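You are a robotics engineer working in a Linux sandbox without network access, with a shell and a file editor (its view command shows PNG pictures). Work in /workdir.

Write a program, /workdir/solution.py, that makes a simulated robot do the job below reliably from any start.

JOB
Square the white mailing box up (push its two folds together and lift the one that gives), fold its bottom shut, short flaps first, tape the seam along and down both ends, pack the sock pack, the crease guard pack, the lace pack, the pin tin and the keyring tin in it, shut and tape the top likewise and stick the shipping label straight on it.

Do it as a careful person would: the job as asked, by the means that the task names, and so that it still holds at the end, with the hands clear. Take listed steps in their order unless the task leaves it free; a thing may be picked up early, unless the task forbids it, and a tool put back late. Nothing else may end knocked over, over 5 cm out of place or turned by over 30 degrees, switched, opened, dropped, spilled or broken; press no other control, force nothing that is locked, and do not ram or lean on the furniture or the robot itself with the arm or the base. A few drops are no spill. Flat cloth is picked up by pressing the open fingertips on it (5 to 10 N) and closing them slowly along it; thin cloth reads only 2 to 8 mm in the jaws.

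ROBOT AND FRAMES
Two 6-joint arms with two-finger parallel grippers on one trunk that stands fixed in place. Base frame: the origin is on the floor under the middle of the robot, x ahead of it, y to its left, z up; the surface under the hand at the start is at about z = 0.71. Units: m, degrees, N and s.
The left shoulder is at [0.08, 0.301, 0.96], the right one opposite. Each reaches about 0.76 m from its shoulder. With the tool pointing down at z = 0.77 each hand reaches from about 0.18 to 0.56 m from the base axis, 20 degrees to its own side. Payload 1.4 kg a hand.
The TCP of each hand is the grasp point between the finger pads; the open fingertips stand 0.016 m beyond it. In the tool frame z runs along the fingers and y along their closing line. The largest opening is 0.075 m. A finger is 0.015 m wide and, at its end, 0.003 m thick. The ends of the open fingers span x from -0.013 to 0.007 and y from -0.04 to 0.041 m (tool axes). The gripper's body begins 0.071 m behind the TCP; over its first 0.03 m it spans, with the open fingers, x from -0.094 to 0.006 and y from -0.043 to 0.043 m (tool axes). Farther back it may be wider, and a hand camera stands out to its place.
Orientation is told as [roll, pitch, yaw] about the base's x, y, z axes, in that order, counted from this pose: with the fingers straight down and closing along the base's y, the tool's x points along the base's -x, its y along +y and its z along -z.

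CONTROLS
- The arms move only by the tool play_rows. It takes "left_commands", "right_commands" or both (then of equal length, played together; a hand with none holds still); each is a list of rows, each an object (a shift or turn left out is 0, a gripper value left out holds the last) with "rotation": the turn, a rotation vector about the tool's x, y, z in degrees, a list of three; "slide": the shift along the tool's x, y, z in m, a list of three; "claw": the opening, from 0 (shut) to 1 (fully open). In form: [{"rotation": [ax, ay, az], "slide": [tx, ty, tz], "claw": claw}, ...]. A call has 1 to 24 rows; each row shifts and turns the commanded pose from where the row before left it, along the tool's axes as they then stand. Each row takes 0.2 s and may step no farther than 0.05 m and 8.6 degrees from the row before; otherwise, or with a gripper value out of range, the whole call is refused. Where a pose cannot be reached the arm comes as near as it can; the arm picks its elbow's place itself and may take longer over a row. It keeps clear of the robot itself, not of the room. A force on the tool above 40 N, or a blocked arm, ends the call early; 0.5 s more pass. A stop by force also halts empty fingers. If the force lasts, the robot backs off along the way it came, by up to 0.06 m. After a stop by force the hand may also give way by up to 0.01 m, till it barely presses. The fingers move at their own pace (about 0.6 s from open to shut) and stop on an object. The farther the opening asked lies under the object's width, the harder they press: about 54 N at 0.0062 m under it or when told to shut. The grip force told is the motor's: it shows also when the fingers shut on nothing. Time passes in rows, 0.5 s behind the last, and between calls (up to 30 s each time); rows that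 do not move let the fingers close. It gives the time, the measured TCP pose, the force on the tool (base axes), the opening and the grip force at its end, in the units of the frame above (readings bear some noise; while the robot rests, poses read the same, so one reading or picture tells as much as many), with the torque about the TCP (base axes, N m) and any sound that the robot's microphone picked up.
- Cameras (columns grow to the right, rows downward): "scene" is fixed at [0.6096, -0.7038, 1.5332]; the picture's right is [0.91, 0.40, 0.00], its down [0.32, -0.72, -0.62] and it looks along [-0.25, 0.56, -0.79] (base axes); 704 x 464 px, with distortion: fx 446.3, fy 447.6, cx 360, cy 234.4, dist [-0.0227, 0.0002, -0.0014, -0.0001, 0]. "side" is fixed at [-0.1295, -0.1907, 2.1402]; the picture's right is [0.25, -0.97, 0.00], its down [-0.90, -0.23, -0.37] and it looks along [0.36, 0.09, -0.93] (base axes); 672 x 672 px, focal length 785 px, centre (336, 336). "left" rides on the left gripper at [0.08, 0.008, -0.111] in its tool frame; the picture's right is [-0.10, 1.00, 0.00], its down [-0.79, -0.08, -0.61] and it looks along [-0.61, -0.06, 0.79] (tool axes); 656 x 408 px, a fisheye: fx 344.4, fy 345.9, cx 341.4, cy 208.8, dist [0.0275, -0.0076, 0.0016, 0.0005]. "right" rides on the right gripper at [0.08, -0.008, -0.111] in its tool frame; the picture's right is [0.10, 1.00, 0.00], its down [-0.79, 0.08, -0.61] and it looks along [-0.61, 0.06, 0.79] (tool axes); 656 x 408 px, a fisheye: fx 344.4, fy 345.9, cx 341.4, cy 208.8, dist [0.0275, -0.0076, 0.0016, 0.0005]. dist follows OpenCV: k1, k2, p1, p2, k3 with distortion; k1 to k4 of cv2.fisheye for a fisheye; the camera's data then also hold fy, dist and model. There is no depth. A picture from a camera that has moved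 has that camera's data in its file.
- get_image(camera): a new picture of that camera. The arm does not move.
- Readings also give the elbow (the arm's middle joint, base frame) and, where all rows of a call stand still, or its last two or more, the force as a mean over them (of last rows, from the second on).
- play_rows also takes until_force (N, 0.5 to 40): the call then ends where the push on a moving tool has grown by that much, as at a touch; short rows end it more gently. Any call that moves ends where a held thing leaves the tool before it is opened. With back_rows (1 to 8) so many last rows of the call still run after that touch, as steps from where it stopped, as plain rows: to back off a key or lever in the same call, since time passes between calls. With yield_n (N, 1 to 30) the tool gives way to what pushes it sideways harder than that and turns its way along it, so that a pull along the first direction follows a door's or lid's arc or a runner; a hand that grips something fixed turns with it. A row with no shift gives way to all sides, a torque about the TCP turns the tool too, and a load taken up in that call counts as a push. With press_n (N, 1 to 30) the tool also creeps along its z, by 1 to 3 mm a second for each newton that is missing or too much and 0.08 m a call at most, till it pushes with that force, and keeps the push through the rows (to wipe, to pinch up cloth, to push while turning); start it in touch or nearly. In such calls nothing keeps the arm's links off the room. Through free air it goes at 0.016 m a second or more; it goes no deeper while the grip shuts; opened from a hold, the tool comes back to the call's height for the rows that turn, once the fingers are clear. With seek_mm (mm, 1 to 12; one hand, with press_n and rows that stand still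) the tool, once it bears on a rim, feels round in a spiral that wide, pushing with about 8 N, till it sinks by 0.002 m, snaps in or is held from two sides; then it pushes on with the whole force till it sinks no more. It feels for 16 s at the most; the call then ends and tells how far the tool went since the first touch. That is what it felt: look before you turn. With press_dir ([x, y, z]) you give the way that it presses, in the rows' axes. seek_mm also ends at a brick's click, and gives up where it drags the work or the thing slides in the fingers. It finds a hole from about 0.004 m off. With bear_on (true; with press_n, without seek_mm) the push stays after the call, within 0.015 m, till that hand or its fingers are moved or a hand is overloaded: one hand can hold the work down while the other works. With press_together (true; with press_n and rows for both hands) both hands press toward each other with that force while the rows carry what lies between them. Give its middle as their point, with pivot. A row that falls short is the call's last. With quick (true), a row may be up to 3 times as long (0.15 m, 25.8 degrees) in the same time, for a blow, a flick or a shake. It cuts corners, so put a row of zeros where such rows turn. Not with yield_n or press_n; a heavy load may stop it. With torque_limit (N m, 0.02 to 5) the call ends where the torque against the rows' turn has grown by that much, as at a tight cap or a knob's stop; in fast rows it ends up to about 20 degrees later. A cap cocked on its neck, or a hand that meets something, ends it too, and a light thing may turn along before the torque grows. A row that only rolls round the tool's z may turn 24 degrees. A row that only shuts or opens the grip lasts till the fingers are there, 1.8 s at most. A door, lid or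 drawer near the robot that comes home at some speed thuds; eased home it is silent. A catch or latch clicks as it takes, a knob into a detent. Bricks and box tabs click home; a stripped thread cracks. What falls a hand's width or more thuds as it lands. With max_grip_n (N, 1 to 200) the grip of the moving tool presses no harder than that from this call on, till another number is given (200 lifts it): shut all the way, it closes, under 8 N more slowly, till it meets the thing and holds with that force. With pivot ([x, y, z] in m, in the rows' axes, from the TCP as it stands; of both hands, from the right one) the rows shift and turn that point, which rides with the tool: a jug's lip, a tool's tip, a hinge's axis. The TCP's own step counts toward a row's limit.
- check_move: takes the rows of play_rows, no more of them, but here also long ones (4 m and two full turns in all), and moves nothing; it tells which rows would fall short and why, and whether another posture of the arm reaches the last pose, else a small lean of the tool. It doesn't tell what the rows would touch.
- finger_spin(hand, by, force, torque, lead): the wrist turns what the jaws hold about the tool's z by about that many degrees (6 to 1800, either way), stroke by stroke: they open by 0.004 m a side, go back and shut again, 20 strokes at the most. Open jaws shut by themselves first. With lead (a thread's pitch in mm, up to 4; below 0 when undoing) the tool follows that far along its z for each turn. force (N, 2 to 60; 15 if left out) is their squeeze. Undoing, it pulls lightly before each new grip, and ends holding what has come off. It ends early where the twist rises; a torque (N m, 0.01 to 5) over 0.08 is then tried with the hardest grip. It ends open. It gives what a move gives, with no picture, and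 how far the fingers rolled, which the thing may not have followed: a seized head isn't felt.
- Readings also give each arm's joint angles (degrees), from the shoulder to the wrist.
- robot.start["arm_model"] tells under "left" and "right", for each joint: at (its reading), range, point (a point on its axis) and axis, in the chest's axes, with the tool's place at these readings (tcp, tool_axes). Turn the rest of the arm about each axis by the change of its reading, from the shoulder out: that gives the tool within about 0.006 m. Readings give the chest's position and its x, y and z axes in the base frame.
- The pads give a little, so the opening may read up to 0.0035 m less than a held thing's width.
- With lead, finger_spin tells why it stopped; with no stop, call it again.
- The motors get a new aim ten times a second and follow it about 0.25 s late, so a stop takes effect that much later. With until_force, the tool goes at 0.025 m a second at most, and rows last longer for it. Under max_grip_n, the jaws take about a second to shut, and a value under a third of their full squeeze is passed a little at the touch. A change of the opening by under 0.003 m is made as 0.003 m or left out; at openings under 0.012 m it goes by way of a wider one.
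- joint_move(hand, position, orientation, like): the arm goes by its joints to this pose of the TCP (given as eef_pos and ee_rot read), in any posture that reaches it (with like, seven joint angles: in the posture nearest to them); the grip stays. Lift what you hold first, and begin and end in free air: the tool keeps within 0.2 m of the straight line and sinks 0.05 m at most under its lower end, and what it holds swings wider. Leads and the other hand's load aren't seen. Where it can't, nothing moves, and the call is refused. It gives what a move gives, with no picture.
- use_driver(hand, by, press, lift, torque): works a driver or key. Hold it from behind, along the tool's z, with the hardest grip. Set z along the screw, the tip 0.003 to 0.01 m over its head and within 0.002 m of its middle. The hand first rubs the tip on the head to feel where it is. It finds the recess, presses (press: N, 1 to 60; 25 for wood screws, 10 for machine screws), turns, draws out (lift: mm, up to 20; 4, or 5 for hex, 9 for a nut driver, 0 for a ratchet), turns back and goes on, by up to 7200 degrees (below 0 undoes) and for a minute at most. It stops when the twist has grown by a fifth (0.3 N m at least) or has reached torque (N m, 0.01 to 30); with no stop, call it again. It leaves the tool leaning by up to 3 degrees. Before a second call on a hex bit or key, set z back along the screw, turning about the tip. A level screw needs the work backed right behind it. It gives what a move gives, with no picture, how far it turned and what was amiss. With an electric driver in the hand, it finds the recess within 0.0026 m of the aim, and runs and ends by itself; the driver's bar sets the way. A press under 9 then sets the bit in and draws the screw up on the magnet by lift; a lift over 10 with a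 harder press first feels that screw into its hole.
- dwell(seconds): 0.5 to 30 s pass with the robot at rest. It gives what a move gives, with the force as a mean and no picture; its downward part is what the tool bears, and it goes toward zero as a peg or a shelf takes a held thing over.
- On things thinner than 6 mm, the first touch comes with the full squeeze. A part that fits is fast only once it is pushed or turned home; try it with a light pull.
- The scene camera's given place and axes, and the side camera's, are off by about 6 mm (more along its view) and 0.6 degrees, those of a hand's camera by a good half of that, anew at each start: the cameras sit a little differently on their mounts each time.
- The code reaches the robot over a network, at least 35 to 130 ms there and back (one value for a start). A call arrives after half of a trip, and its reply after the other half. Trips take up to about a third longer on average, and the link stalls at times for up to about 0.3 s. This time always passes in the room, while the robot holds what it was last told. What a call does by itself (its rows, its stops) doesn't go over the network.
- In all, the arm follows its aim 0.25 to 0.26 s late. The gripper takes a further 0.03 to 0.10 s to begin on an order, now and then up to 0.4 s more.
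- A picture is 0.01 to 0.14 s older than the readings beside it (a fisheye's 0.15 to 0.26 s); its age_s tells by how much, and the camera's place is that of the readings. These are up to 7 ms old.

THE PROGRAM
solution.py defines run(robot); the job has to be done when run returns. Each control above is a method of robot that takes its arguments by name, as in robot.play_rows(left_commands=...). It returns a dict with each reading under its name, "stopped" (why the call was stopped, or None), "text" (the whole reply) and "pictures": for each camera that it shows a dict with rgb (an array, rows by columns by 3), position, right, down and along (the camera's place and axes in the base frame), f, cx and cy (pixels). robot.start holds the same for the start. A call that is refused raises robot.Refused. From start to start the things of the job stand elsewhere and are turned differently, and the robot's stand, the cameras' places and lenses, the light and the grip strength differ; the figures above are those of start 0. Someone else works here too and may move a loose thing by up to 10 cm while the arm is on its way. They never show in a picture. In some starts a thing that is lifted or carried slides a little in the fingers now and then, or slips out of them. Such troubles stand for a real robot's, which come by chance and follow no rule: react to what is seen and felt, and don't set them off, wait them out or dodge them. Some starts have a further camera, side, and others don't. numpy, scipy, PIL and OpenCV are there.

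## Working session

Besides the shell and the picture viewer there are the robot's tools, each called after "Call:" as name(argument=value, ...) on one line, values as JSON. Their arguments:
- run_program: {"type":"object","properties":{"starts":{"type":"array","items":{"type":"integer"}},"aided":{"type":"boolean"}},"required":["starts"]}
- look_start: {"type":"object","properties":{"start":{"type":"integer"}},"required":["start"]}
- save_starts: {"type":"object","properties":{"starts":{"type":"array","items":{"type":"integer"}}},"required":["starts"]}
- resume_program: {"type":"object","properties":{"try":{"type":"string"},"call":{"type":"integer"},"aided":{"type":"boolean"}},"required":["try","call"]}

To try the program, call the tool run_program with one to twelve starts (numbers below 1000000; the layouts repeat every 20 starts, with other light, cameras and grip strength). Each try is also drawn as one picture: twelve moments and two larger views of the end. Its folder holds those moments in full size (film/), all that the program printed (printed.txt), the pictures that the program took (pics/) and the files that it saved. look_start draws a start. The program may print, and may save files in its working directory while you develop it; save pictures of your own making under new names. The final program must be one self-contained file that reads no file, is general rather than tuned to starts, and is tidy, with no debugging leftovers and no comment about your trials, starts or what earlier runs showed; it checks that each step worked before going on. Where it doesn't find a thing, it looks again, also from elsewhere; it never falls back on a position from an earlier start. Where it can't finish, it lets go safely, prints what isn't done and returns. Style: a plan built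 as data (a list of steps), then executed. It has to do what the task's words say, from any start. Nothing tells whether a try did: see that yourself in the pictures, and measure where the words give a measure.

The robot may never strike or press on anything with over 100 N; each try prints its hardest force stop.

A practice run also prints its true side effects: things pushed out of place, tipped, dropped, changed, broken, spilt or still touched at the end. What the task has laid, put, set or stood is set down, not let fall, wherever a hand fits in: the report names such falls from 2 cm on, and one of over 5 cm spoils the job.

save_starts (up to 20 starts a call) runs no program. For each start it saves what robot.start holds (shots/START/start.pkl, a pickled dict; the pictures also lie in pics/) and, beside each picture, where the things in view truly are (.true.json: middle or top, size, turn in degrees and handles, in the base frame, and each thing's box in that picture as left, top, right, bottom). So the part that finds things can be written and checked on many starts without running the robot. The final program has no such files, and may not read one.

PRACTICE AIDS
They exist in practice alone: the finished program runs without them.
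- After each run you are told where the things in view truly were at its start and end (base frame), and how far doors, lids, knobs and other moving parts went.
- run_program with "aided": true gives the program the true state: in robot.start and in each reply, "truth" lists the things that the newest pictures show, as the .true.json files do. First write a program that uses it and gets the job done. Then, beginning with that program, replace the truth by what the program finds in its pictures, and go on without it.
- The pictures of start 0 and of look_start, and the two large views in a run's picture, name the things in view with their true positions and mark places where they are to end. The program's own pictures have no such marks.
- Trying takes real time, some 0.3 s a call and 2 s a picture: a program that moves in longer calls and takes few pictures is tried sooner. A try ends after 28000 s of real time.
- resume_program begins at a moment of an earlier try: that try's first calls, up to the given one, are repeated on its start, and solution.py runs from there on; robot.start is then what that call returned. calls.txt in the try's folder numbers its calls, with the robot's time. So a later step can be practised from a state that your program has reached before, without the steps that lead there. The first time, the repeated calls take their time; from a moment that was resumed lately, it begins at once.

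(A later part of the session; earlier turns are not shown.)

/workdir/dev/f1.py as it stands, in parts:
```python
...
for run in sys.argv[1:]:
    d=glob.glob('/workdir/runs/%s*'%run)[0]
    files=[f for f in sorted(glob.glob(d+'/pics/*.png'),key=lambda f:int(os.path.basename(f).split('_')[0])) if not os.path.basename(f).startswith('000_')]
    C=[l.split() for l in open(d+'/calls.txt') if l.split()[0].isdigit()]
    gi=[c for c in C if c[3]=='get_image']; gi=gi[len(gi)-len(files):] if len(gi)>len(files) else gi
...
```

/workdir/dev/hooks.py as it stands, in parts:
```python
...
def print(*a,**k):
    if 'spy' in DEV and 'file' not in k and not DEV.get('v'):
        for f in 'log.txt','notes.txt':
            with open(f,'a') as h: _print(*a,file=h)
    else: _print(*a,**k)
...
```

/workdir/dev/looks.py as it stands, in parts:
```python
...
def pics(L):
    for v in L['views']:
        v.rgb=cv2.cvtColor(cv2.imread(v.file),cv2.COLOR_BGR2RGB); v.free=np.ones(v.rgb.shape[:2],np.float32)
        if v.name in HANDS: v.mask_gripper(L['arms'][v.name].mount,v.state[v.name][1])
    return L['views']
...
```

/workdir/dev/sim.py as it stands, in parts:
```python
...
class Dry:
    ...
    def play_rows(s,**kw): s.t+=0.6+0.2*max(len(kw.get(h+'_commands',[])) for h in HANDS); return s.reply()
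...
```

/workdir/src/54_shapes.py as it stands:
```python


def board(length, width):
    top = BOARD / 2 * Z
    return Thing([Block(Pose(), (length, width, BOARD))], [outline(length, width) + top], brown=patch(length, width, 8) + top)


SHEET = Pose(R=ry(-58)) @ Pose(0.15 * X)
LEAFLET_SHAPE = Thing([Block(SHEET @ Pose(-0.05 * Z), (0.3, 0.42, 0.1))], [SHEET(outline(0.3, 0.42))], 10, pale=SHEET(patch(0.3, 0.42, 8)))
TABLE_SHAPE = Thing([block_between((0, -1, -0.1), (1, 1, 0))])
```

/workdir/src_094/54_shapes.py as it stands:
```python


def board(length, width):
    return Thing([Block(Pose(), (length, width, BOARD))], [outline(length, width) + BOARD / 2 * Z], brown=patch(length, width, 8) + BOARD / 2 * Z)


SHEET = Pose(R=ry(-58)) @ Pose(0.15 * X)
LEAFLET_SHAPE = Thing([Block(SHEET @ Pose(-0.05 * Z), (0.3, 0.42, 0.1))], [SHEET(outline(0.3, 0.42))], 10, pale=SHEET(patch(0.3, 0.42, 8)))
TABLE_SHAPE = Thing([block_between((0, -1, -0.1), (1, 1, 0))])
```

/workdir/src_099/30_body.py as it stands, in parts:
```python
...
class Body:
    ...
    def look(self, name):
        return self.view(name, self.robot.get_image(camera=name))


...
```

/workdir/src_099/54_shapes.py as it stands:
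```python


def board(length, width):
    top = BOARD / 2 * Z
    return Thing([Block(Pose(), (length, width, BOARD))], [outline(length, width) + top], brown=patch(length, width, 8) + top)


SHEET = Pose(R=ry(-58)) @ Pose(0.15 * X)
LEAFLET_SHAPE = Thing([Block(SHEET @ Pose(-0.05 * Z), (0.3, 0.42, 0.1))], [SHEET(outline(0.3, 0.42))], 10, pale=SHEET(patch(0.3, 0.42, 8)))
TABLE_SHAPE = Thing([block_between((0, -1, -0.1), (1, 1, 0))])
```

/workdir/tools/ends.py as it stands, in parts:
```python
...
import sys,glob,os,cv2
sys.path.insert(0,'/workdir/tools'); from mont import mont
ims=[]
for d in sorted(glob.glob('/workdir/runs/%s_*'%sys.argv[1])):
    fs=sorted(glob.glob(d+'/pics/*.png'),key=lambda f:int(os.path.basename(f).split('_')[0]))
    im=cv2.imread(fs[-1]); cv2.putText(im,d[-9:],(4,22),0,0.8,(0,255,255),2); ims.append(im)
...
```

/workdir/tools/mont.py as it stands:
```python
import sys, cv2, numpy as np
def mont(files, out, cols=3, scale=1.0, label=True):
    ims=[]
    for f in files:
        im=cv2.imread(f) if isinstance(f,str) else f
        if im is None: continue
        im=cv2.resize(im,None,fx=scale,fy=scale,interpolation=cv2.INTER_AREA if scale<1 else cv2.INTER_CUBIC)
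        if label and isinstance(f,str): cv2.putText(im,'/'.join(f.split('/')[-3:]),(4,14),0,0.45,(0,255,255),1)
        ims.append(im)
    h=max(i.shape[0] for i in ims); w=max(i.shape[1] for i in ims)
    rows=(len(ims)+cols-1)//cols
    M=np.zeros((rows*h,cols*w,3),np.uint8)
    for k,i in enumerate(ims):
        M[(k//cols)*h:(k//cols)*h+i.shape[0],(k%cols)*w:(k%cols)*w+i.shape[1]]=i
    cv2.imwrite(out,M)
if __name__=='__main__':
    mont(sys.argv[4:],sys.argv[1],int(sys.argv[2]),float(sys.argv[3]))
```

View /tmp/m.png

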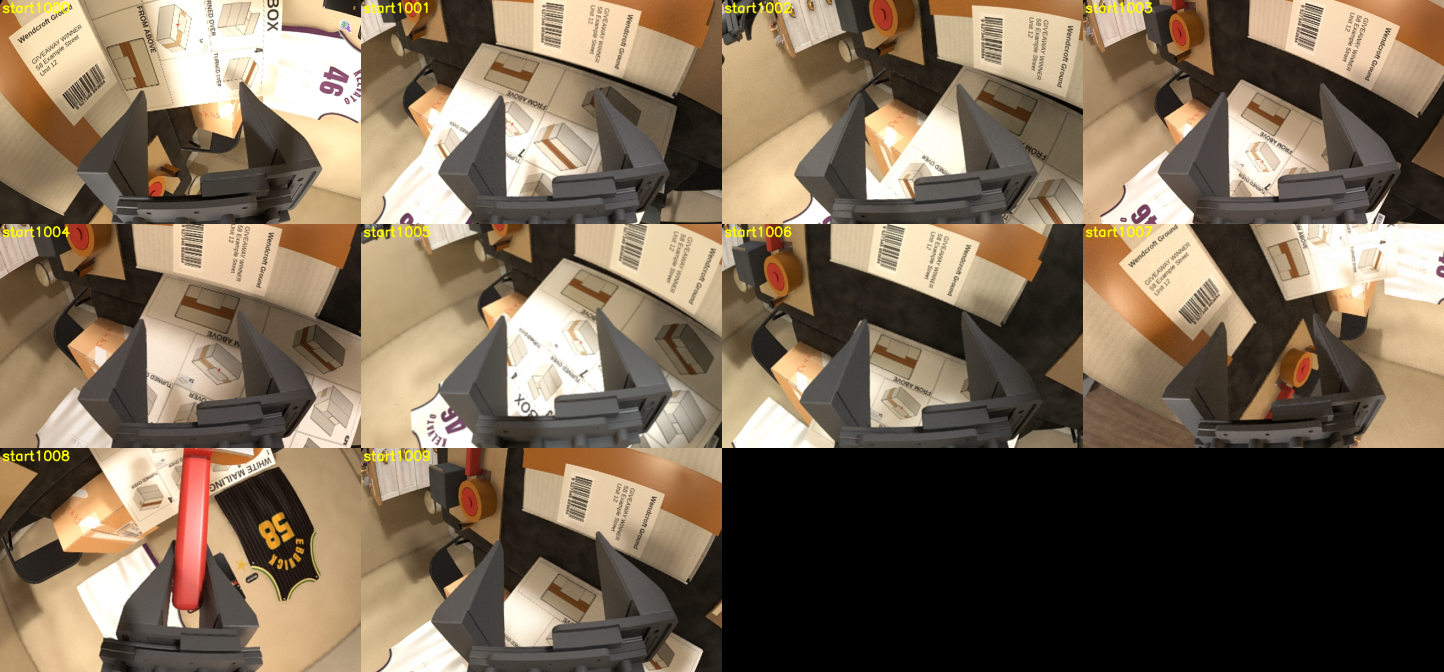

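View /workdir/runs/099_start1001/film.png

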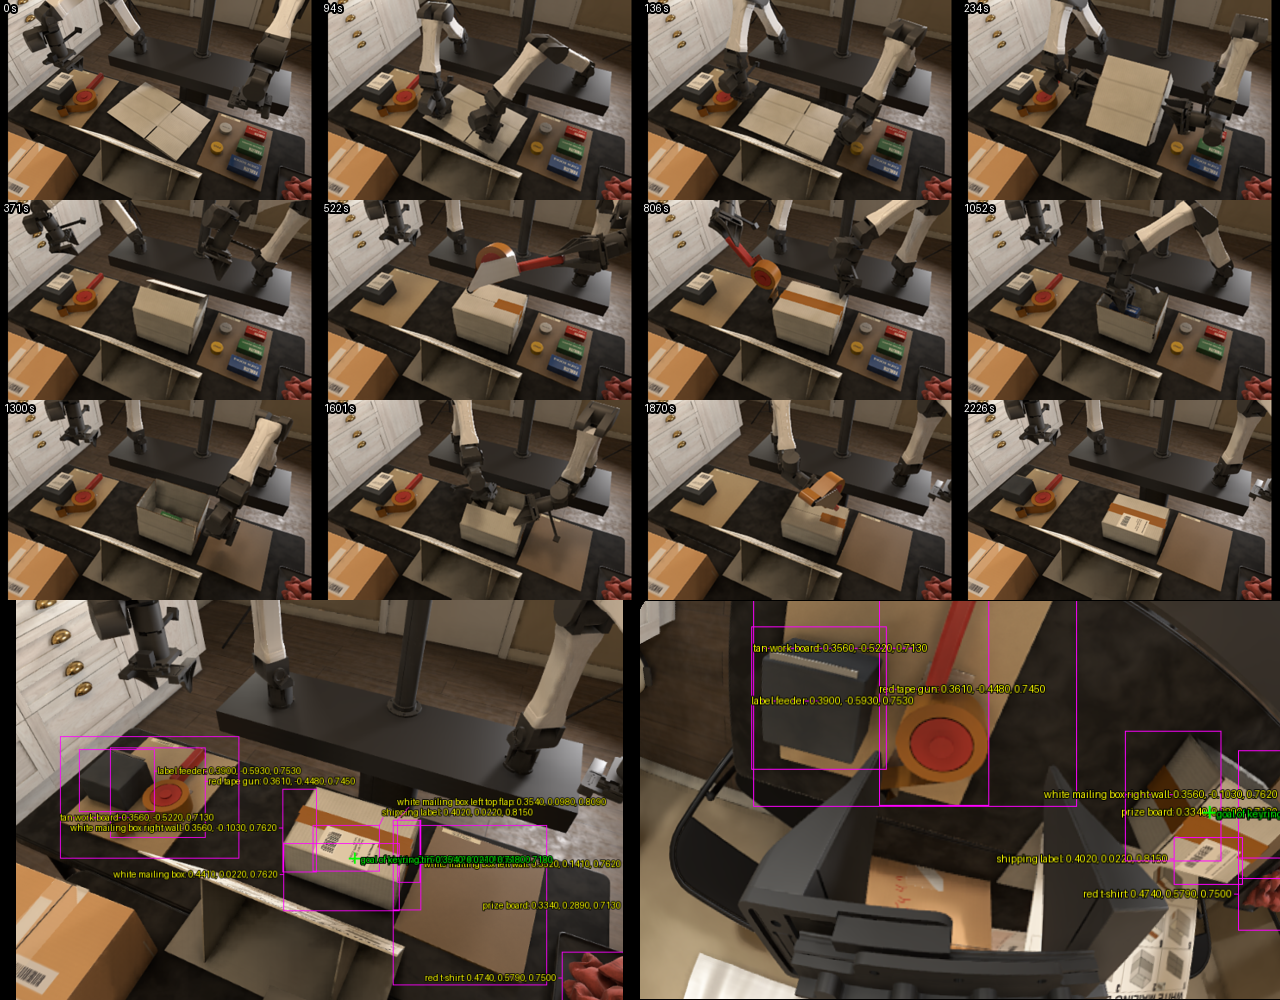

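```bash
cd /workdir; grep -v "play_rows$\|get_image$" runs/099_start1001/calls.txt | head; cat > tools/pics.py <<'E'
# pictures of a try between two robot times: pics.py RUN t0 t1 [camera] [scale]
import sys,glob,os,cv2
sys.path.insert(0,'/workdir/tools'); from mont import mont
d=glob.glob('/workdir/runs/%s*'%sys.argv[1])[0]; t0,t1=map(float,sys.argv[2:4]); cam=sys.argv[4] if len(sys.argv)>4 else ''; sc=float(sys.argv[5]) if len(sys.argv)>5 else 0.42
files=[f for f in sorted(glob.glob(d+'/pics/*.png'),key=lambda f:int(os.path.basename(f).split('_')[0])) if not os.path.basename(f).startswith('000_')]
gi=[l.split() for l in open(d+'/calls.txt') if l.split()[0].isdigit() and l.split()[3]=='get_image']; gi=gi[len(gi)-len(files):]
ims=[]
for c,f in zip(gi,files):
    if t0<=float(c[1])<=t1 and cam in os.path.basename(f):
        im=cv2.imread(f); t='%s %ss %s'%(c[0],c[1],os.path.basename(f)[:-4]); cv2.putText(im,t,(4,26),0,0.9,(0,0,0),5); cv2.putText(im,t,(4,26),0,0.9,(0,255,255),2); ims.append(im)
print(len(ims)); mont(ims,'/tmp/m.png',max(1,int(1400/(656*sc))),sc,False)
E
python3 tools/pics.py 099_start1001 1030 1480 left; cat src/70_pack.py
```

```text
98 198.9 s dwell
146 294.6 s dwell
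172 350.6 s dwell
348 721.1 s dwell
533 1083.6 s dwell
570 1153.1 s dwell
571 1153.8 s joint_move
572 1154.7 s joint_move
573 1155.7 s dwell
652 1293.3 s dwell
25


# ---------------------------------------------------------------- packing

class Goods(NamedTuple):
    """A thing to pack, and its place on the floor of the box or on the thing under it."""
    colour: str
    size: tuple
    round: bool
    place: tuple
    under: str = None


# Two rows, as long as the hand fits in only lengthwise, and far enough right for the left flap to bend into the box.
GOODS = {'sock pack': Goods('blue', (0.115, 0.052, 0.038), False, (-0.012, -0.04)),
         'crease guard pack': Goods('green', (0.1, 0.05, 0.034), False, (-0.016, 0.022)),
         'lace pack': Goods('red', (0.085, 0.042, 0.026), False, (-0.002, 0.006), 'sock pack'),
         'pin tin': Goods('yellow', (0.05, 0.05, 0.026), True, (0.026, 0.002), 'crease guard pack'),
         'keyring tin': Goods('pale', (0.054, 0.054, 0.022), True, (-0.03, 0.002), 'crease guard pack')}
FLOOR = CARD - HEIGHT / 2
PACK_FORCE = 14


class Item(Thing):
    """One of the goods as it lies: z is up and x along its longer side."""

    def __init__(self, goods, on_its_side=False):
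        self.goods, self.size, self.round = goods, np.array(goods.size)[[0, 2, 1] if on_its_side else [0, 1, 2]], goods.round
        length, width, height = self.size
        parts = disc(width / 2, height) if goods.round else [Block(Pose(), self.size)]
        lines = [pieces(*ring(width / 2, z)) for z in (-height / 2, height / 2)] if goods.round else [parts[0].edges()]
        top = (ring(0.4 * width, 0) if goods.round else patch(length, width)) + height / 2 * Z
        super().__init__(parts, lines, 0 if goods.round else 90, **{goods.colour: top})

    def guesses(self):
        """A pack may lie flat or on its side, and any of the goods on the ground or on another."""
        under = self.pose.p[2] - self.size[2] / 2
        levels = [under] + [level for level in (TABLE + 0.004, TABLE + 0.04) if abs(level - under) > 0.008]
        items = [self] if self.round else [self, Item(self.goods, self.size[1] == self.goods.size[1])]
        return [item.at(Pose((*self.pose.p[:2], level + item.size[2] / 2), self.pose.R)) for level in levels for item in items]

    def likelihood(self, blocks):
        """It neither floats nor pierces another thing."""
        gaps = distances(blocks, self.pose(np.vstack([-self.size[2] / 2 * Z, times(np.linspace(-0.4, 0.4, 25) * self.size[0], X)])))
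        return 1 if gaps[0] < 0.01 and gaps[1:].min() > 0.001 else 0.4

    def paint(self):
        halo = ring(0.5, 0) / (1 if self.round else 2 * np.abs(ring(0.5, 0)).max(axis=1, keepdims=True))
        return super().paint() + [(*self.spots, self.pose(halo * (self.size + 0.02) - self.size / 2 * Z), -1)]

    def balls(self):
        radius = self.size[1:].max() / 2
        return np.column_stack([times(np.linspace(-1, 1, 3) * (self.size[0] / 2 - radius), X), np.full(3, radius)])


def plan_packing(bench, name, spot):
    """The left hand's grasp in a thing's axes, and the hand's poses down to a spot in the box.

    A slanting hand holds a pack only by its edges, so it slants no more than it must to reach it. A tin may dip as it is laid."""
    item, box, arm = bench.things[name], bench.box, bench.body.arms['left']
    length, width, height = item.size
    blocks, walls = bench.obstacles(name), box.blocks(0.08)
    goods = other_goods(bench, name)
    beside = [block for block in goods if box.pose.inverse()(block.pose.p)[2] > spot[2]]
    rises, gape = vec(0.215 - spot[2] + FLOOR, 0.12, 0.05, 0), opening(bench, name)

    def on_edge(angle):
        return height / 2 * cos(angle) + width / 2 * np.abs(sin(angle))

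    def plan(rows):
        spin, pitch, slant, along, flip, skew, lean, shift, aside, reach = rows.T[..., None]
        spin = spin if item.round else 180 * (np.abs(spin) > 90)
        slant = np.sign(slant) * np.maximum(np.abs(slant) - 10, 0)
        slant, dip = (0 * slant, slant) if item.round else (slant, 0 * slant)
        depth = np.minimum(0.022 + 0.02 * np.abs(sin(slant)), height - 0.003 - 0.01 * np.abs(sin(pitch)) - 0.033 * np.abs(sin(slant)))
        grasp = Pose(R=rz(spin)) @ tip_at(triple(along * (length - width), 0, height / 2 - depth), rx(slant) @ tool_axes(0, pitch))
        axes = rx(-lean) @ rz(skew + 180 * (flip > 0)) @ ry(dip) @ rz(-spin)
        laid = box.pose @ Pose(spot + triple(shift, aside, on_edge(np.hypot(lean, dip)) + rises), axes) @ grasp
        outward = cross(unit((box.pose.p - shoulder('left')) * (1, 1, 0)), Z)
        tilts = turn(times(reach * vec(1, 0.3, 0, 0), outward).reshape(-1, 3)).reshape(laid.R.shape[:1] + (4, 3, 3))
        return grasp, Pose(laid.p, tilts @ laid.R)

    def score(rows):
        grasp, laid = plan(rows)
        taking, laying = arm.roughly((item.pose @ grasp).shifted(times(vec(0.07, 0.04, 0), Z))), arm.roughly(laid)
        hand, inside = bench.balls('left', taking, gape), bench.balls('left', laying, width + 0.004)
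        thing = Balls((laid[:, 3:] @ grasp.inverse())(item.balls()[:, :3])[:, None], np.full(3, width / 2))
        margins = [joint_margin(taking) / 7, hand.without_tips().clear_of(blocks) / 0.011, hand.clear_of(goods) / 0.008,
                   hand.clear_of(ROBOT_BLOCKS) / 0.004 - 2.1,
                   joint_margin(laying) / 10, inside.without_tips().clear_of(walls) / 0.009, inside.clear_of(ROBOT_BLOCKS) / 0.012 - 0.9,
                   inside.clear_of(goods) / 0.006 + 0.5, thing.clear_of(beside) / 0.006]
        cost = np.abs(rows) @ vec(0, 0.008, 0.02 if item.round else 0.06, 0.3, 0, 0.02, 0.008 if spot[2] == FLOOR else 0.02, 25, 25, 0.003)
        return np.minimum(np.concatenate(margins, axis=1).min(axis=1), 1.2) - cost

    high = vec(180, 25, 38, 0.3, 1, 5, 22, 0.008, 0.01, 35)
    best, margin = max((search(score, np.r_[-high[:-1], 0], high, count=900, rounds=9) for _ in range(2)), key=lambda found: found[1])
    note('packing', name, (best * (1, 1, 1, 1, 1, 1, 1, 1000, 1000, 1)).round(1), margin) #DEV
    if margin < -1.5:
        raise Failed(f'no way to take the {name} and lay it in the box')
    grasp, laid = plan(best[None])
    return grasp[0, 0], laid[0]


def other_goods(bench, name):
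    return [block for other in GOODS if other != name for block in bench.things[other].blocks()]


def opening(bench, name):
    """How far the fingers open for a thing: less, if a neighbour is close to it, or the robot's platform to a pack."""
    item = bench.things[name]
    beside = distances(other_goods(bench, name), item.points()).min() - 0.003
    behind = np.inf if item.round else 2 * (distances(ROBOT_BLOCKS, item.points() + 0.08 * Z).min() - 0.043)
    return min(item.size[1] + np.clip(min(beside, behind), 0.014, 0.025), 0.075)


def spot_for(bench, name):
    """Where the middle of a thing's underside is to be, in the axes of the box. It follows a thing under it only as far as the hand has room."""
    goods = GOODS[name]
    if goods.under is None:
        return vec(*goods.place, FLOOR)
    under, planned, leeway = bench.things[goods.under], vec(*GOODS[goods.under].place), 0.016 / (1 + bench.attempt)
    *place, level = bench.box.pose.inverse()(under.pose.p)
    return vec(*np.clip(place, planned - leeway, planned + leeway) + goods.place, level + under.size[2] / 2)


def take_item(bench, name, grasp):
    body, item = bench.body, bench.things[name]
    taken = item.pose @ grasp
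    bench.travel({'left': taken.shifted(0.06 * Z)}, claw=opening(bench, name))
    confirm(bench, name)
    body.move({'left': taken.shifted(0.03 * Z)})
    body.settle(['left'])
    body.move({'left': taken}, step=0.01)
    body.grip(['left'], 0, PACK_FORCE)
    bench.load('left', Load(name, grasp, item.size[1], item.balls(), contact=grasp(TIP)))
    bench.keep_hold('left')
    body.must(body.move({'left': taken.shifted(0.07 * Z)}, step=0.015))
    bench.keep_hold('left')


def set_item_down(bench, path, lying):
    """Lower the thing in the left hand along poses, let go of it, and rise the same way."""
    body, load = bench.body, bench.loads['left']
    for pose in path[1:-1]:
        body.must(body.move({'left': pose}, step=0.018))
    body.settle(['left'])
    body.move({'left': path[-1]}, step=0.008, rest=1)
    note('laid', body.arms['left'].width, body.arms['left'].miss * 1000) #DEV
    body.grip(['left'], load.width + 0.01)
    bench.load('left', None)
    bench.things[load.name] = bench.things[load.name].at(lying)
    for pose in path[-2::-1]:
        body.move({'left': pose}, step=0.02)


def put_item_back(bench):
    load = bench.loads['left']
    lying = bench.things[load.name].pose
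    path = [(lying @ load.grip).shifted(rise * Z) for rise in (0.07, 0.02, 0)]
    bench.travel({'left': path[0]})
    set_item_down(bench, path, lying)


def pack(name, bench):
    spot, box = spot_for(bench, name), bench.box
    grasp, laid = plan_packing(bench, name, spot)
    bench.retire(['right'])
    take_item(bench, name, grasp)
    bench.travel({'left': laid[0]})
    bench.body.settle(['left'], 0.003)
    confirm(bench, 'box')
    bench.keep_hold('left')
    lying, height = laid[3] @ grasp.inverse(), bench.things[name].size[2]
    set_item_down(bench, list(laid), Pose((*lying((0, 0, -height / 2))[:2], box.pose(spot)[2] + height / 2), rz(heading(lying.axis(0)))))


def is_packed(name, bench):
    return not bench.holder(name) and np.all(np.abs(bench.box.pose.inverse()(bench.things[name].pose.p)) < vec(LENGTH, WIDTH, HEIGHT) / 2)
```

View /tmp/m.png

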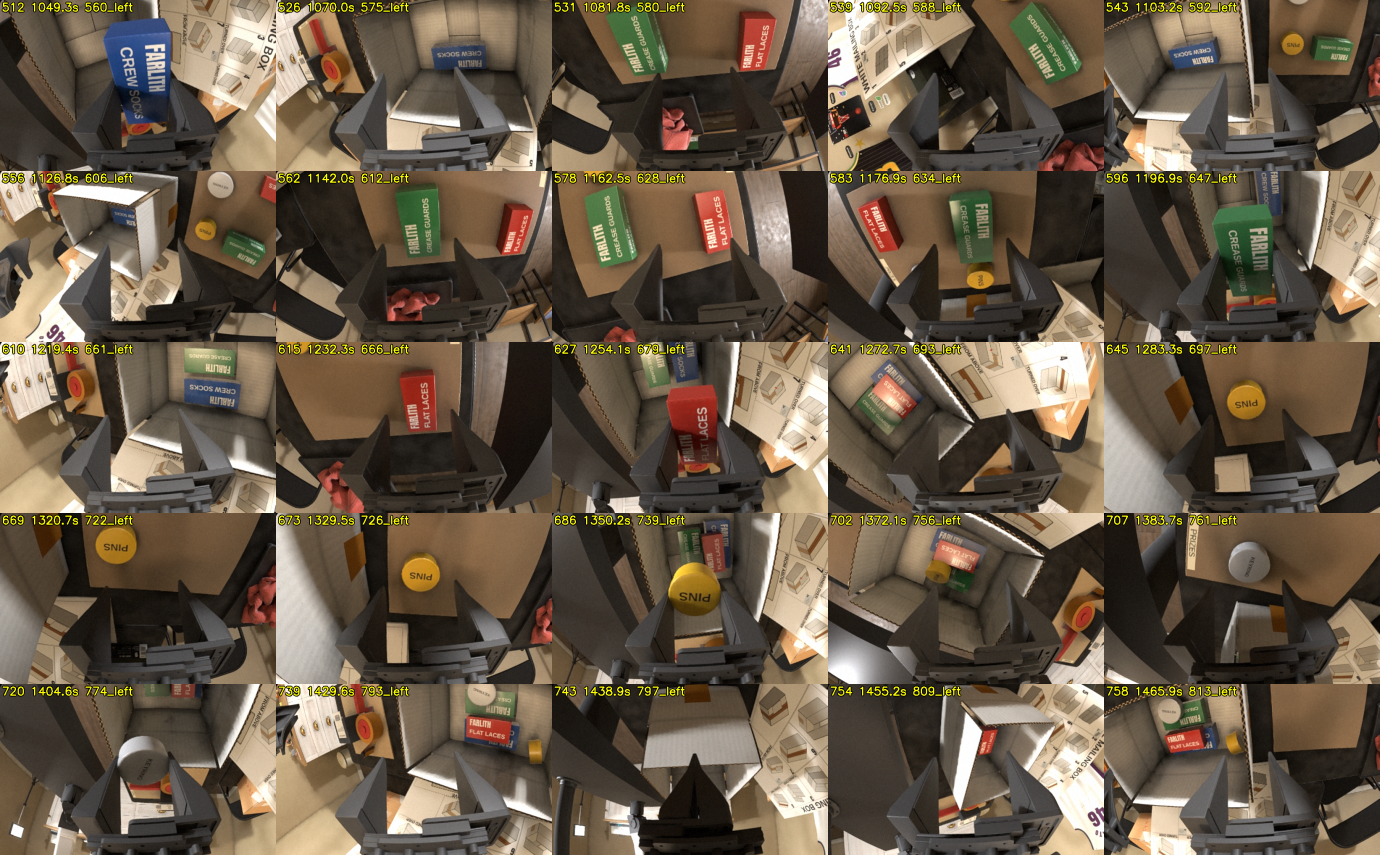

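```bash
cd /workdir; sed -n '645,740p' runs/099_start1001/calls.txt | awk '{printf "%s:%s%s ",$1,$2,($4=="play_rows"?"":"("$4")")}'; cd runs/099_start1001/pics; python3 /workdir/tools/mont.py /tmp/m.png 2 1.0 739_left.png 756_left.png 774_left.png 793_left.png
```

```text
645:1283.3(get_image) 646:1283.4(get_image) 647:1284.9 648:1285.9 649:1287.3 650:1290.7 651:1292.3 652:1293.3(dwell) 653:1294.8 654:1296.2 655:1296.9 656:1298.7 657:1299.5 658:1300.7 659:1305.7 660:1306.9 661:1307.9 662:1309.1 663:1310.5 664:1312.3 665:1313.1 666:1314.3 667:1319.0 668:1320.7 669:1320.7(get_image) 670:1323.8 671:1328.4 672:1329.4 673:1329.5(get_image) 674:1329.6(get_image) 675:1331.1 676:1332.1 677:1333.3 678:1334.4 679:1335.8 680:1339.2 681:1340.8 682:1347.4 683:1348.2 684:1349.2 685:1350.2 686:1350.2(get_image) 687:1350.4(get_image) 688:1352.6 689:1354.0 690:1355.0 691:1356.2 692:1357.4 693:1358.6 694:1359.8 695:1362.0 696:1363.8 697:1365.0 698:1366.3 699:1367.7 700:1370.4 701:1372.0 702:1372.1(get_image) 703:1375.1 704:1381.0 705:1382.4 706:1383.4 707:1383.7(get_image) 708:1383.8(get_image) 709:1385.0 710:1386.0 711:1387.1 712:1388.3 713:1389.6 714:1393.0 715:1394.7 716:1399.4 717:1402.6 718:1403.6 719:1404.6 720:1404.6(get_image) 721:1404.7(get_image) 722:1406.9 723:1408.3 724:1409.3 725:1410.5 726:1411.7 727:1413.1 728:1414.2 729:1416.2 730:1417.3(dwell) 731:1418.2(joint_move) 732:1419.0(joint_move) 733:1420.8 734:1422.0 735:1423.4 736:1424.8 737:1427.9 738:1429.6 739:1429.6(get_image) 740:1436.3 
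```

View /tmp/m.png

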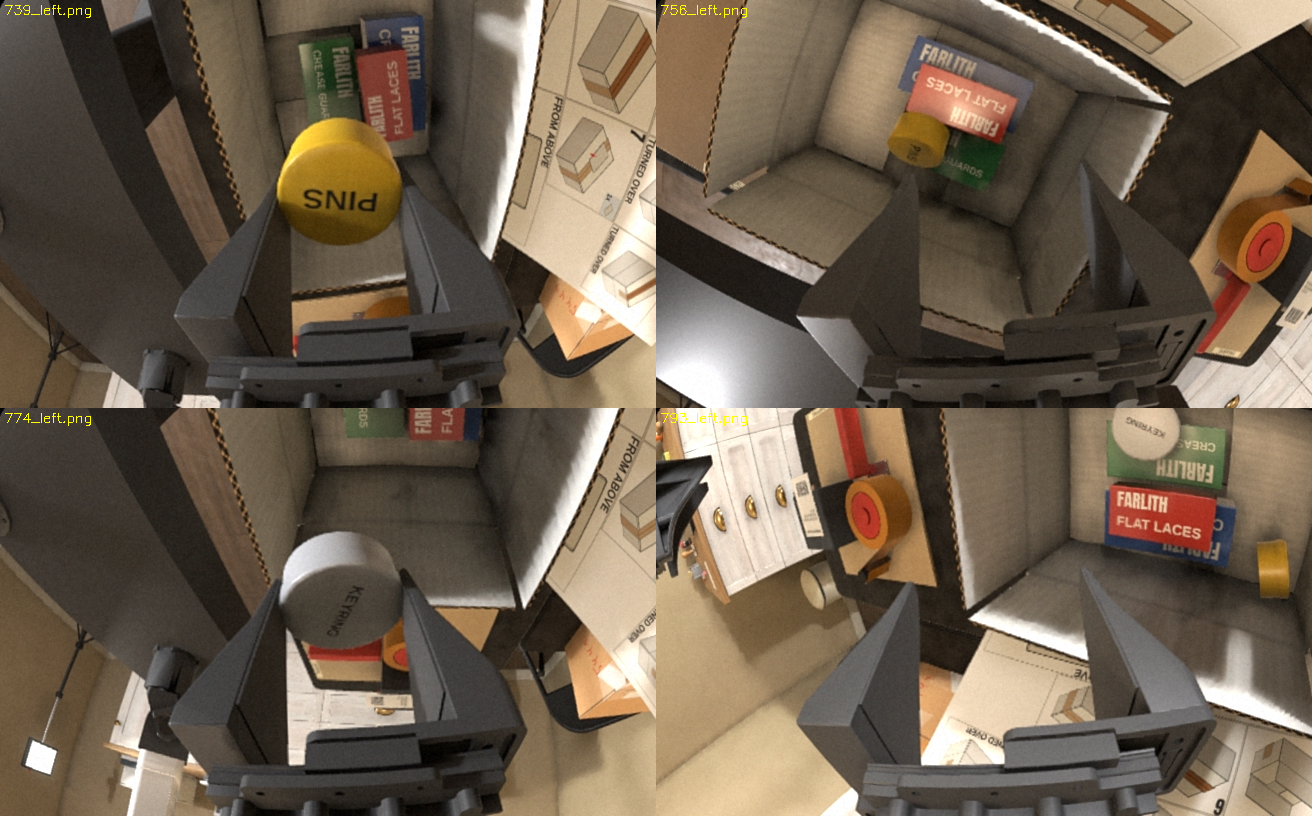

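```bash
cd /workdir; sed -n 1,180p src/30_body.py | cut -c1-170
```

```text
# ---------------------------------------------------------------- moving and looking

def straight(start, end, step=0.03, swing=6.0, least=1):
    """Poses along a straight line, without the first."""
    distance, angle = start.gap(end)
    count = int(np.ceil(max(distance / step, angle / swing, least, 1)))
    return [start.toward(end, i / count) for i in range(1, count + 1)]


def stretched(path, count):
    """A path of joint angles spread over `count` rows, without its first point."""
    path = np.array(path)
    at = np.linspace(0, len(path) - 1, count + 1)[1:]
    return np.column_stack([np.interp(at, np.arange(len(path)), column) for column in path.T])


def for_hand(value, hand):
    return value[hand] if isinstance(value, dict) else value


class Body:
    """Both arms and all cameras. Poses given to it are true poses; it allows for friction and load."""

    def __init__(self, robot):
        self.robot = robot
        self.arms = {hand: Arm(hand, robot.start) for hand in HANDS}
        self.lenses = {hand: self.view(hand, robot.start) for hand in HANDS}
        self.interrupted = None
        self.heard = ''

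    def call(self, control, **arguments):
        reply = getattr(self.robot, control)(**arguments)
        for arm in self.arms.values():
            arm.read(reply)
        self.heard = str(reply.get('heard'))
        return reply

    def pose(self, hand):
        return self.arms[hand].pose

    def goal(self, hand):
        return self.arms[hand].target

    def commands(self, hand, states):
        """Motor poses that bring the arm through states, a row each. The slow wrist joints are led."""
        arm, out = self.arms[hand], []
        pace = np.gradient(np.vstack([arm.goal, states[:, :6]]), axis=0)[1:]
        pace[-1] = 0
        for q, push, lead in zip(states[:, :6], states[:, 6:], np.clip(pace * JOINT_LAG, -4, 4)):
            arm.slide = np.clip(arm.slide + (q - arm.goal) / 0.3, -1, 1)
            arm.goal, arm.push = q, push
            motors = q + lead + DEAD_BAND * arm.slide - arm.load(q, push) / STIFFNESS + arm.trim
            out.append(forward(hand, np.clip(motors, JOINT_LOW, JOINT_HIGH)))
        return out

    def play(self, goals, claw=None, rest=0, **options):
        """Run states, a row each, on one or both arms. False if the robot cut the move short."""
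        count = max(len(path) for path in goals.values())
        goals = {hand: stretched([self.arms[hand].state, *path], count) for hand, path in goals.items()}
        parts = np.array_split(np.arange(count), int(np.ceil((count + rest) / 22)))
        for part in parts:
            rows = self.rows({hand: path[part] for hand, path in goals.items()})
            for hand in rows:
                rows[hand] += [{} for _ in range(rest if part is parts[-1] else 0)]
                if claw is not None:
                    rows[hand][0]['claw'] = float(np.clip(for_hand(claw, hand) / 0.075, 0, 1))
            if not self.send(rows, **options):
                return False
        return True

    def rows(self, goals):
        aims = {hand: [self.arms[hand].aim] + self.commands(hand, path) for hand, path in goals.items()}
        rows = {hand: [] for hand in goals}
        for steps in zip(*(zip(a, a[1:]) for a in aims.values())):
            gaps = [start.gap(end) for start, end in steps]
            parts = max(1, *(int(np.ceil(max(distance / 0.048, angle / 8.4))) for distance, angle in gaps))
            for hand, (start, end) in zip(aims, steps):
                between = [start.toward(end, k / parts) for k in range(parts)] + [end]
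                for before, after in zip(between, between[1:]):
                    change = before.inverse() @ after
                    rows[hand].append({'slide': change.p.tolist(), 'rotation': turn_vector(change.R).tolist()})
                self.arms[hand].aim = end
        return rows

    def send(self, rows, **options):
        for first in range(0, max(map(len, rows.values())), 24):
            try:
                reply = self.call('play_rows', **{h + '_commands': r[first:first + 24] for h, r in rows.items()}, **options)
            except self.robot.Refused as refusal:
                reply = {'stopped': f'refused: {refusal}'}
            short = [f'{key}: {value}' for key, value in reply.items() if 'out of reach' in key or 'short' in key]
            if reply['stopped'] or short:
                self.interrupted = reply['stopped'] or short[0]
                self.take_up()
                return False
        return True

    def must(self, finished):
        if not finished:
            raise Failed(f'a move was cut short ({self.interrupted})')

    def take_up(self):
        """A stop changes the commanded poses of both arms. Make them known again, so that the arms stay where they are."""
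        reply = self.call('dwell', seconds=0.5)
        for hand, arm in self.arms.items():
            arm.goal, arm.push, arm.trim, arm.slide = arm.q, np.zeros(3), np.zeros(6), np.zeros(6)
            arm.aim, = self.commands(hand, arm.state[None])
            angles = Rotation.from_matrix(arm.aim.R @ tool_axes(0, 0, 0)).as_euler('xyz', degrees=True)
            with suppress(self.robot.Refused):
                self.call('joint_move', hand=hand, position=arm.aim.p.tolist(), orientation=angles.tolist(),
                          like=list(reply[hand + '_joint angles']))

    def states(self, hand, poses, push=(0, 0, 0)):
        """The arm's states for poses and for one force, or a force for each pose."""
        poses = list(poses)
        states = np.array([self.arms[hand].solve(*pair) for pair in zip(poses, np.broadcast_to(push, (len(poses), 3)))])
        if joint_margin(states[:, :6]).min() < -1.5:
            raise Failed(f'the {hand} hand cannot reach where it has to go')
        return states

    def follow(self, paths, push={}, **options):
        """Run tool poses, a row each."""
        return self.play({hand: self.states(hand, poses, push.get(hand, 0 * Z)) for hand, poses in paths.items()}, **options)

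    def move(self, targets, push={}, step=0.03, swing=6.0, **options):
        """Straight lines to the targets, on which the pushes change evenly to the given ones."""
        change = max(np.linalg.norm(push.get(hand, 0 * Z) - self.arms[hand].push) for hand in targets)
        paths = {hand: straight(self.goal(hand), pose, step, swing, change / 3) for hand, pose in targets.items()}
        ramps = {hand: stretched([self.arms[hand].push, push.get(hand, 0 * Z)], len(path)) for hand, path in paths.items()}
        return self.follow(paths, ramps, **options)

    def swing(self, targets, **options):
        """To the targets with every joint turning evenly."""
        paths = {}
        for hand, pose in targets.items():
            start, end = self.arms[hand].state, self.states(hand, [pose])[0]
            paths[hand] = stretched([start, end], max(1, int(np.ceil(np.max(np.abs(end - start)[:6] / JOINT_PACE)))))
        return self.play(paths, **options)

    def withdraw(self, shifts, **options):
        """Ease off what the hands push, then move them away."""
        self.move({hand: self.goal(hand) for hand in shifts})
        return self.move({hand: self.goal(hand).shifted(shift) for hand, shift in shifts.items()}, step=0.01, **options)

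    def stay(self, hands, **options):
        return self.play({hand: [self.arms[hand].state] for hand in hands}, **options)

    def settle(self, hands, within=0.0015, tries=4):
        """Correct the commands until the joints stand at their goals. True if they do."""
        self.stay(hands, rest=1)
        for _ in range(tries):
            off = []
            for hand in hands:
                arm = self.arms[hand]
                distance, angle = forward(hand, arm.goal).gap(arm.reading)
                if distance > within or angle > 400 * within:
                    miss = arm.goal - arm.q
                    fix = np.abs(miss) > 0.15
                    arm.trim = np.clip(arm.trim + np.where(miss * arm.slide > 0, 0.85, 0.2) * miss * fix, -MOST_TRIM, MOST_TRIM)
                    arm.slide = np.where(fix, np.sign(miss), arm.slide)
                    off.append(hand)
            if not off:
                return True
            self.stay(off, rest=2)
        return False

    def insist(self, targets):
        """Shift the goals until hands that drag something along have come to their targets."""
        for _ in range(3):
            errors = {hand: (pose(TIP) - self.pose(hand)(TIP)) * (1, 1, 0) for hand, pose in targets.items()}
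            note('insist', *(error * 1000 for error in errors.values()), verbose=1) #DEV
            if max(map(np.linalg.norm, errors.values())) > 0.0035:
                self.move({hand: self.goal(hand).shifted(np.clip(0.8 * error, -0.015, 0.015)) for hand, error in errors.items()},
                          {hand: self.arms[hand].push for hand in targets}, step=0.005, rest=2)

    def grip(self, hands, width, force=200):
        self.stay(hands, claw=width, rest=4, max_grip_n=force)
```

```bash
cd /workdir; cat > solution.py <<'E'
import numpy as np
from scipy.spatial.transform import Rotation
def show(r):
    print(r.get('time'),np.round(r['left_eef_pos'],4),r['left_ee_rot'],r['left_ft_force'],r['left_width'],r.get('stopped'))
    for t in r.get('truth') or []:
        if any(k in t['name'] for k in('tin','pack','inside')): print('    ',t['name'],{k:v for k,v in t.items() if k in('middle','top','turn','turned','size')} or t)
def run(robot):
    r=robot.start; show(r)
    for c in ('left','scene'): p=robot.get_image(camera=c)
    R=Rotation.from_euler('xyz',r['left_ee_rot'],degrees=True).as_matrix()@np.diag([-1,1,-1])
    for k in range(7):
        r=robot.play_rows(left_commands=[{'slide':(R.T@[0,0,-0.007]).tolist()},{},{}]); show(r)
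        robot.get_image(camera='left')
        if r['stopped']: break
E
```

```text
(no output)
```

Call:
resume_program(try="099_start1001", call=728, aided=true)

```text
start 1001: the program ran to its end; ended at 1416 s after 4 calls; force stops 0; side effects: prize keyring is still touched; prize carton right top is still touched; picture: runs/100_start1001/film.png
truly, at the start (base frame, m): white mailing box middle [0.339, -0.001, 0.712], turned -105.0 degrees; sock pack middle [0.431, 0.329, 0.735], turned -93.0 degrees; white mailing box inside top [0.296, 0.011, 0.798], turned -105.0 degrees; crease guard pack middle [0.336, 0.339, 0.733], turned -93.0 degrees; lace pack middle [0.247, 0.348, 0.729], turned -93.0 degrees; pin tin middle [0.385, 0.211, 0.729], turned -93.0 degrees; keyring tin middle [0.271, 0.221, 0.727], turned -93.0 degrees; shipping label middle [0.363, -0.593, 0.791], turned -88.0 degrees; red tape gun middle [0.353, -0.446, 0.745], turned 2.0 degrees; label feeder middle [0.389, -0.593, 0.753], turned -88.0 degrees; tan work board middle [0.356, -0.522, 0.713], turned -88.0 degrees; prize board middle [0.334, 0.289, 0.713], turned -93.0 degrees; white mailing box left bottom flap middle [0.261, 0.056, 0.719], turned to 0.0 degrees (shut 90.0, open 0.0); white mailing box right top flap middle [0.374, -0.222, 0.715], turned to -0.0 degrees (shut 90.0, open 0.0); white mailing box left wall middle [0.348, 0.033, 0.719], turned to 2.0 degrees (shut 90.0, open 0.0); white mailing box back top flap middle [0.387, -0.189, 0.722], turned to 0.0 degrees (shut 90.0, open 0.0)
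truly, at the end (base frame, m): white mailing box middle [0.444, 0.002, 0.762], turned -92.0 degrees; sock pack middle [0.396, -0.01, 0.736], turned -89.0 degrees; white mailing box inside top [0.357, 0.004, 0.718], turned -92.0 degrees; crease guard pack middle [0.333, -0.019, 0.733], turned -90.0 degrees; lace pack middle [0.381, -0.013, 0.768], turned 93.0 degrees; pin tin middle [0.337, 0.009, 0.775], turned 176.0 degrees; keyring tin middle [0.327, -0.064, 0.826], turned -116.0 degrees; shipping label middle [0.363, -0.593, 0.791], turned -88.0 degrees; white mailing box right top flap middle [0.354, -0.124, 0.852], turned to -6.6 degrees (shut 90.0, open 0.0); white mailing box back top flap middle [0.27, 0.003, 0.856], turned to -0.1 degrees (shut 90.0, open 0.0); white mailing box right wall middle [0.354, -0.119, 0.762], turned to 88.7 degrees (shut 90.0, open 0.0); white mailing box back wall middle [0.27, 0.003, 0.762], turned to 91.3 degrees (shut 90.0, open 0.0); white mailing box right bottom flap middle [0.354, -0.076, 0.716], turned to 89.9 degrees (shut 90.0, open 0.0); white mailing box front top flap middle [0.444, 0.002, 0.856], turned to -0.7 degrees (shut 90.0, open 0.0); white mailing box back bottom flap middle [0.313, 0.002, 0.712], turned to 90.0 degrees (shut 90.0, open 0.0); white mailing box front bottom flap middle [0.401, 0.003, 0.712], turned to 90.1 degrees (shut 90.0, open 0.0)
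truly, parts that move: white mailing box left bottom flap turns from 90 (shut) to 0 (open) degrees: 0 at the start, 0 to 149.9 on the way, 89.9 at the end; white mailing box right top flap turns from 90 (shut) to 0 (open) degrees: -0 at the start, -6.6 to -0 on the way, -6.6 at the end; white mailing box left wall turns from 90 (shut) to 0 (open) degrees: 2 at the start, 2 to 135 on the way, 88.7 at the end; white mailing box back top flap turns from 90 (shut) to 0 (open) degrees: 0 at the start, -0.1 to 1.3 on the way, -0.1 at the end; white mailing box right wall turns from 90 (shut) to 0 (open) degrees: 2 at the start, 2 to 135 on the way, 88.7 at the end; white mailing box front bottom flap turns from 90 (shut) to 0 (open) degrees: 0 at the start, -1.6 to 90.3 on the way, 90.1 at the end; white mailing box left top flap turns from 90 (shut) to 0 (open) degrees: 0 at the start, -1.2 to 0 on the way, -1 at the end; white mailing box front top flap turns from 90 (shut) to 0 (open) degrees: 0 at the start, -1.6 to 2.4 on the way, -0.7 at the end
1414.2 [ 0.3319 -0.0456  0.8402] [-14.9, -10.6, -86.4] [-0.9, -0.2, 11.6] 0.0527 None
     sock pack {'size': [0.115, 0.052, 0.038]}
     white mailing box inside {'top': [0.357, 0.004, 0.718], 'size': [0.228, 0.158]}
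     crease guard pack {'size': [0.1, 0.05, 0.034]}
     lace pack {'size': [0.085, 0.042, 0.026]}
     pin tin {'size': [0.05, 0.05, 0.026]}
     keyring tin {'size': [0.054, 0.054, 0.022]}
1416.1 [ 0.3333 -0.0506  0.8395] [-14.8, -12.1, -86.8] [-1.5, 0.1, 3.4] 0.0527 stopped in row 3 (left hand): the arm was blocked (hand on something outside); the commanded pose is now the measured one
     sock pack {'size': [0.115, 0.052, 0.038]}
     white mailing box inside {'top': [0.357, 0.004, 0.718], 'size': [0.228, 0.158]}
     crease guard pack {'size': [0.1, 0.05, 0.034]}
     lace pack {'size': [0.085, 0.042, 0.026]}
     pin tin {'size': [0.05, 0.05, 0.026]}
     keyring tin {'size': [0.054, 0.054, 0.022]}
```

```bash
cd /workdir; cp solution_099.py solution.py; for n in "sock pack" "crease guard pack" "lace pack" "pin tin" "keyring tin"; do echo "== $n (spin pitch slant along flip skew lean shift aside reach) margin"; grep -h "packing $n" runs/094_*/log.txt runs/092_*/log.txt | sed "s/ *packing $n//" | tr -s ' ' | head -$([ "${n#* }" = tin ] && echo 24 || echo 6); done; grep -n "def blocks" -A22 src/54_shapes.py src/40_room.py | cut -d- -f3- | head -70
```

```text
== sock pack (spin pitch slant along flip skew lean shift aside reach) margin
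 [-8.7 -4.9 19.7 -0. 0.4 -0.6 8.6 -0.1 -0. 16.4] -0.229
 [-142.3 -5.4 36.2 -0. 0.9 2.4 16. -0.1 0.2 6.2] -0.1984
== crease guard pack (spin pitch slant along flip skew lean shift aside reach) margin
 [62.9 -6.9 0.1 -0. 0.9 0. -5.3 1.1 10. 5.1] -0.2183
 [-89.2 -10.1 0. 0.2 0.8 0.7 -7.1 -0. 10. 8. ] -0.05214
== lace pack (spin pitch slant along flip skew lean shift aside reach) margin
== pin tin (spin pitch slant along flip skew lean shift aside reach) margin
 [-119.9 0.7 -0. 0.1 0.9 0.8 -13.5 -2.8 3.4 14. ] -0.1132
 [ 62.6 4.7 -0.2 -0. 0.1 1.4 -11.4 -3.9 -2.7 13.5] -0.07326
 [-95.2 0.3 -0. 0.1 0.5 0.1 -14.1 -1.8 2.1 25.8] -0.1939
 [-111.9 0.8 0. 0. 0.2 0.3 -13.9 -0.8 10. 25.8] -0.3744
 [ 17.4 0.9 -0.1 -0.1 0.6 1. -14.6 -0. 1.7 15.9] -0.03323
== keyring tin (spin pitch slant along flip skew lean shift aside reach) margin
 [-62.2 1.7 -20.9 -0.1 0.9 -2.2 -16.1 -1.8 -0.8 15.1] -0.1732
 [-48. -16.8 -0. -0. 0.4 -1.3 -17.8 0. 3.4 13. ] -0.09775
src/40_room.py:116:    def blocks(self):
        return [part.moved(self.pose) for part in self.parts]

    def points(self):
        return np.vstack([block.points() for block in self.blocks()])


class Box(Thing):
    """The mailing box. Its pose lies in its middle, with x along the length and z through the open ends.

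    A side is (±1, 0) for a short wall and (0, ±1) for a long one; an end is -1 or 1, along z.
    `corner` is the angle between the walls, and a flap's angle is 0 when it is straight and 90 when it is shut.
    `bare` tells the places of the upper seam that have no tape yet."""
    turning, least_quality = 50, (0.06, 0.09)

    def __init__(self, pose, corner=90.0):
        self.pose, self.corner, self.top_end, self.bare = pose, corner, 1, np.ones(len(SEAM), bool)
        self.flaps = {(side, end): 0.0 for side in SHORT_SIDES + LONG_SIDES for end in (-1, 1)}

    @property
    def top(self):
        """The direction in which the top of the box points."""
        return self.top_end * self.pose.axis(2)

src/40_room.py:204:    def blocks(self, thick=CARD):
        """The walls and flaps, thickened outward if wanted."""
        out = []
        for side in SHORT_SIDES + LONG_SIDES:
            frame, length, height = self.wall(side)
            out.append(Block(frame @ Pose(thick / 2 * Y), (length, thick, height)))
            out += [Block(self.flap(side, end) @ Pose((0, (thick - CARD) / 2, FLAP / 2)), (length, thick, FLAP)) for end in (-1, 1)]
        return out

    def edges(self):
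        """Tape hides the seam and shows its own borders."""
        lines = self.pose.inverse()(self.card_edges().reshape(-1, 3)).reshape(-1, 2, 3)
        for end in filter(self.is_shut, (-1, 1)):
            strip = pieces(*triple(vec(-1, -1, 1, 1) * (END + 0.001), 0, end * (DECK + vec(-0.04, 0.001, 0.001, -0.04))))
            strip, (along, across, up) = strip[np.interp(strip[:, 0, 0], SEAM, self.bare) * end < 0.5], lines.mean(axis=1).T
            covered = (np.abs(across) < TAPE / 2) & (end * up > DECK - 0.015) & (np.interp(along, SEAM, self.bare) * end < 0.5)
            lines = np.vstack([lines[~covered], strip - TAPE / 2 * Y, strip + TAPE / 2 * Y])
        return self.pose(lines)

    def card_edges(self):
        lines = []
        for side in SHORT_SIDES + LONG_SIDES:
            frame, length, height = self.wall(side)
```

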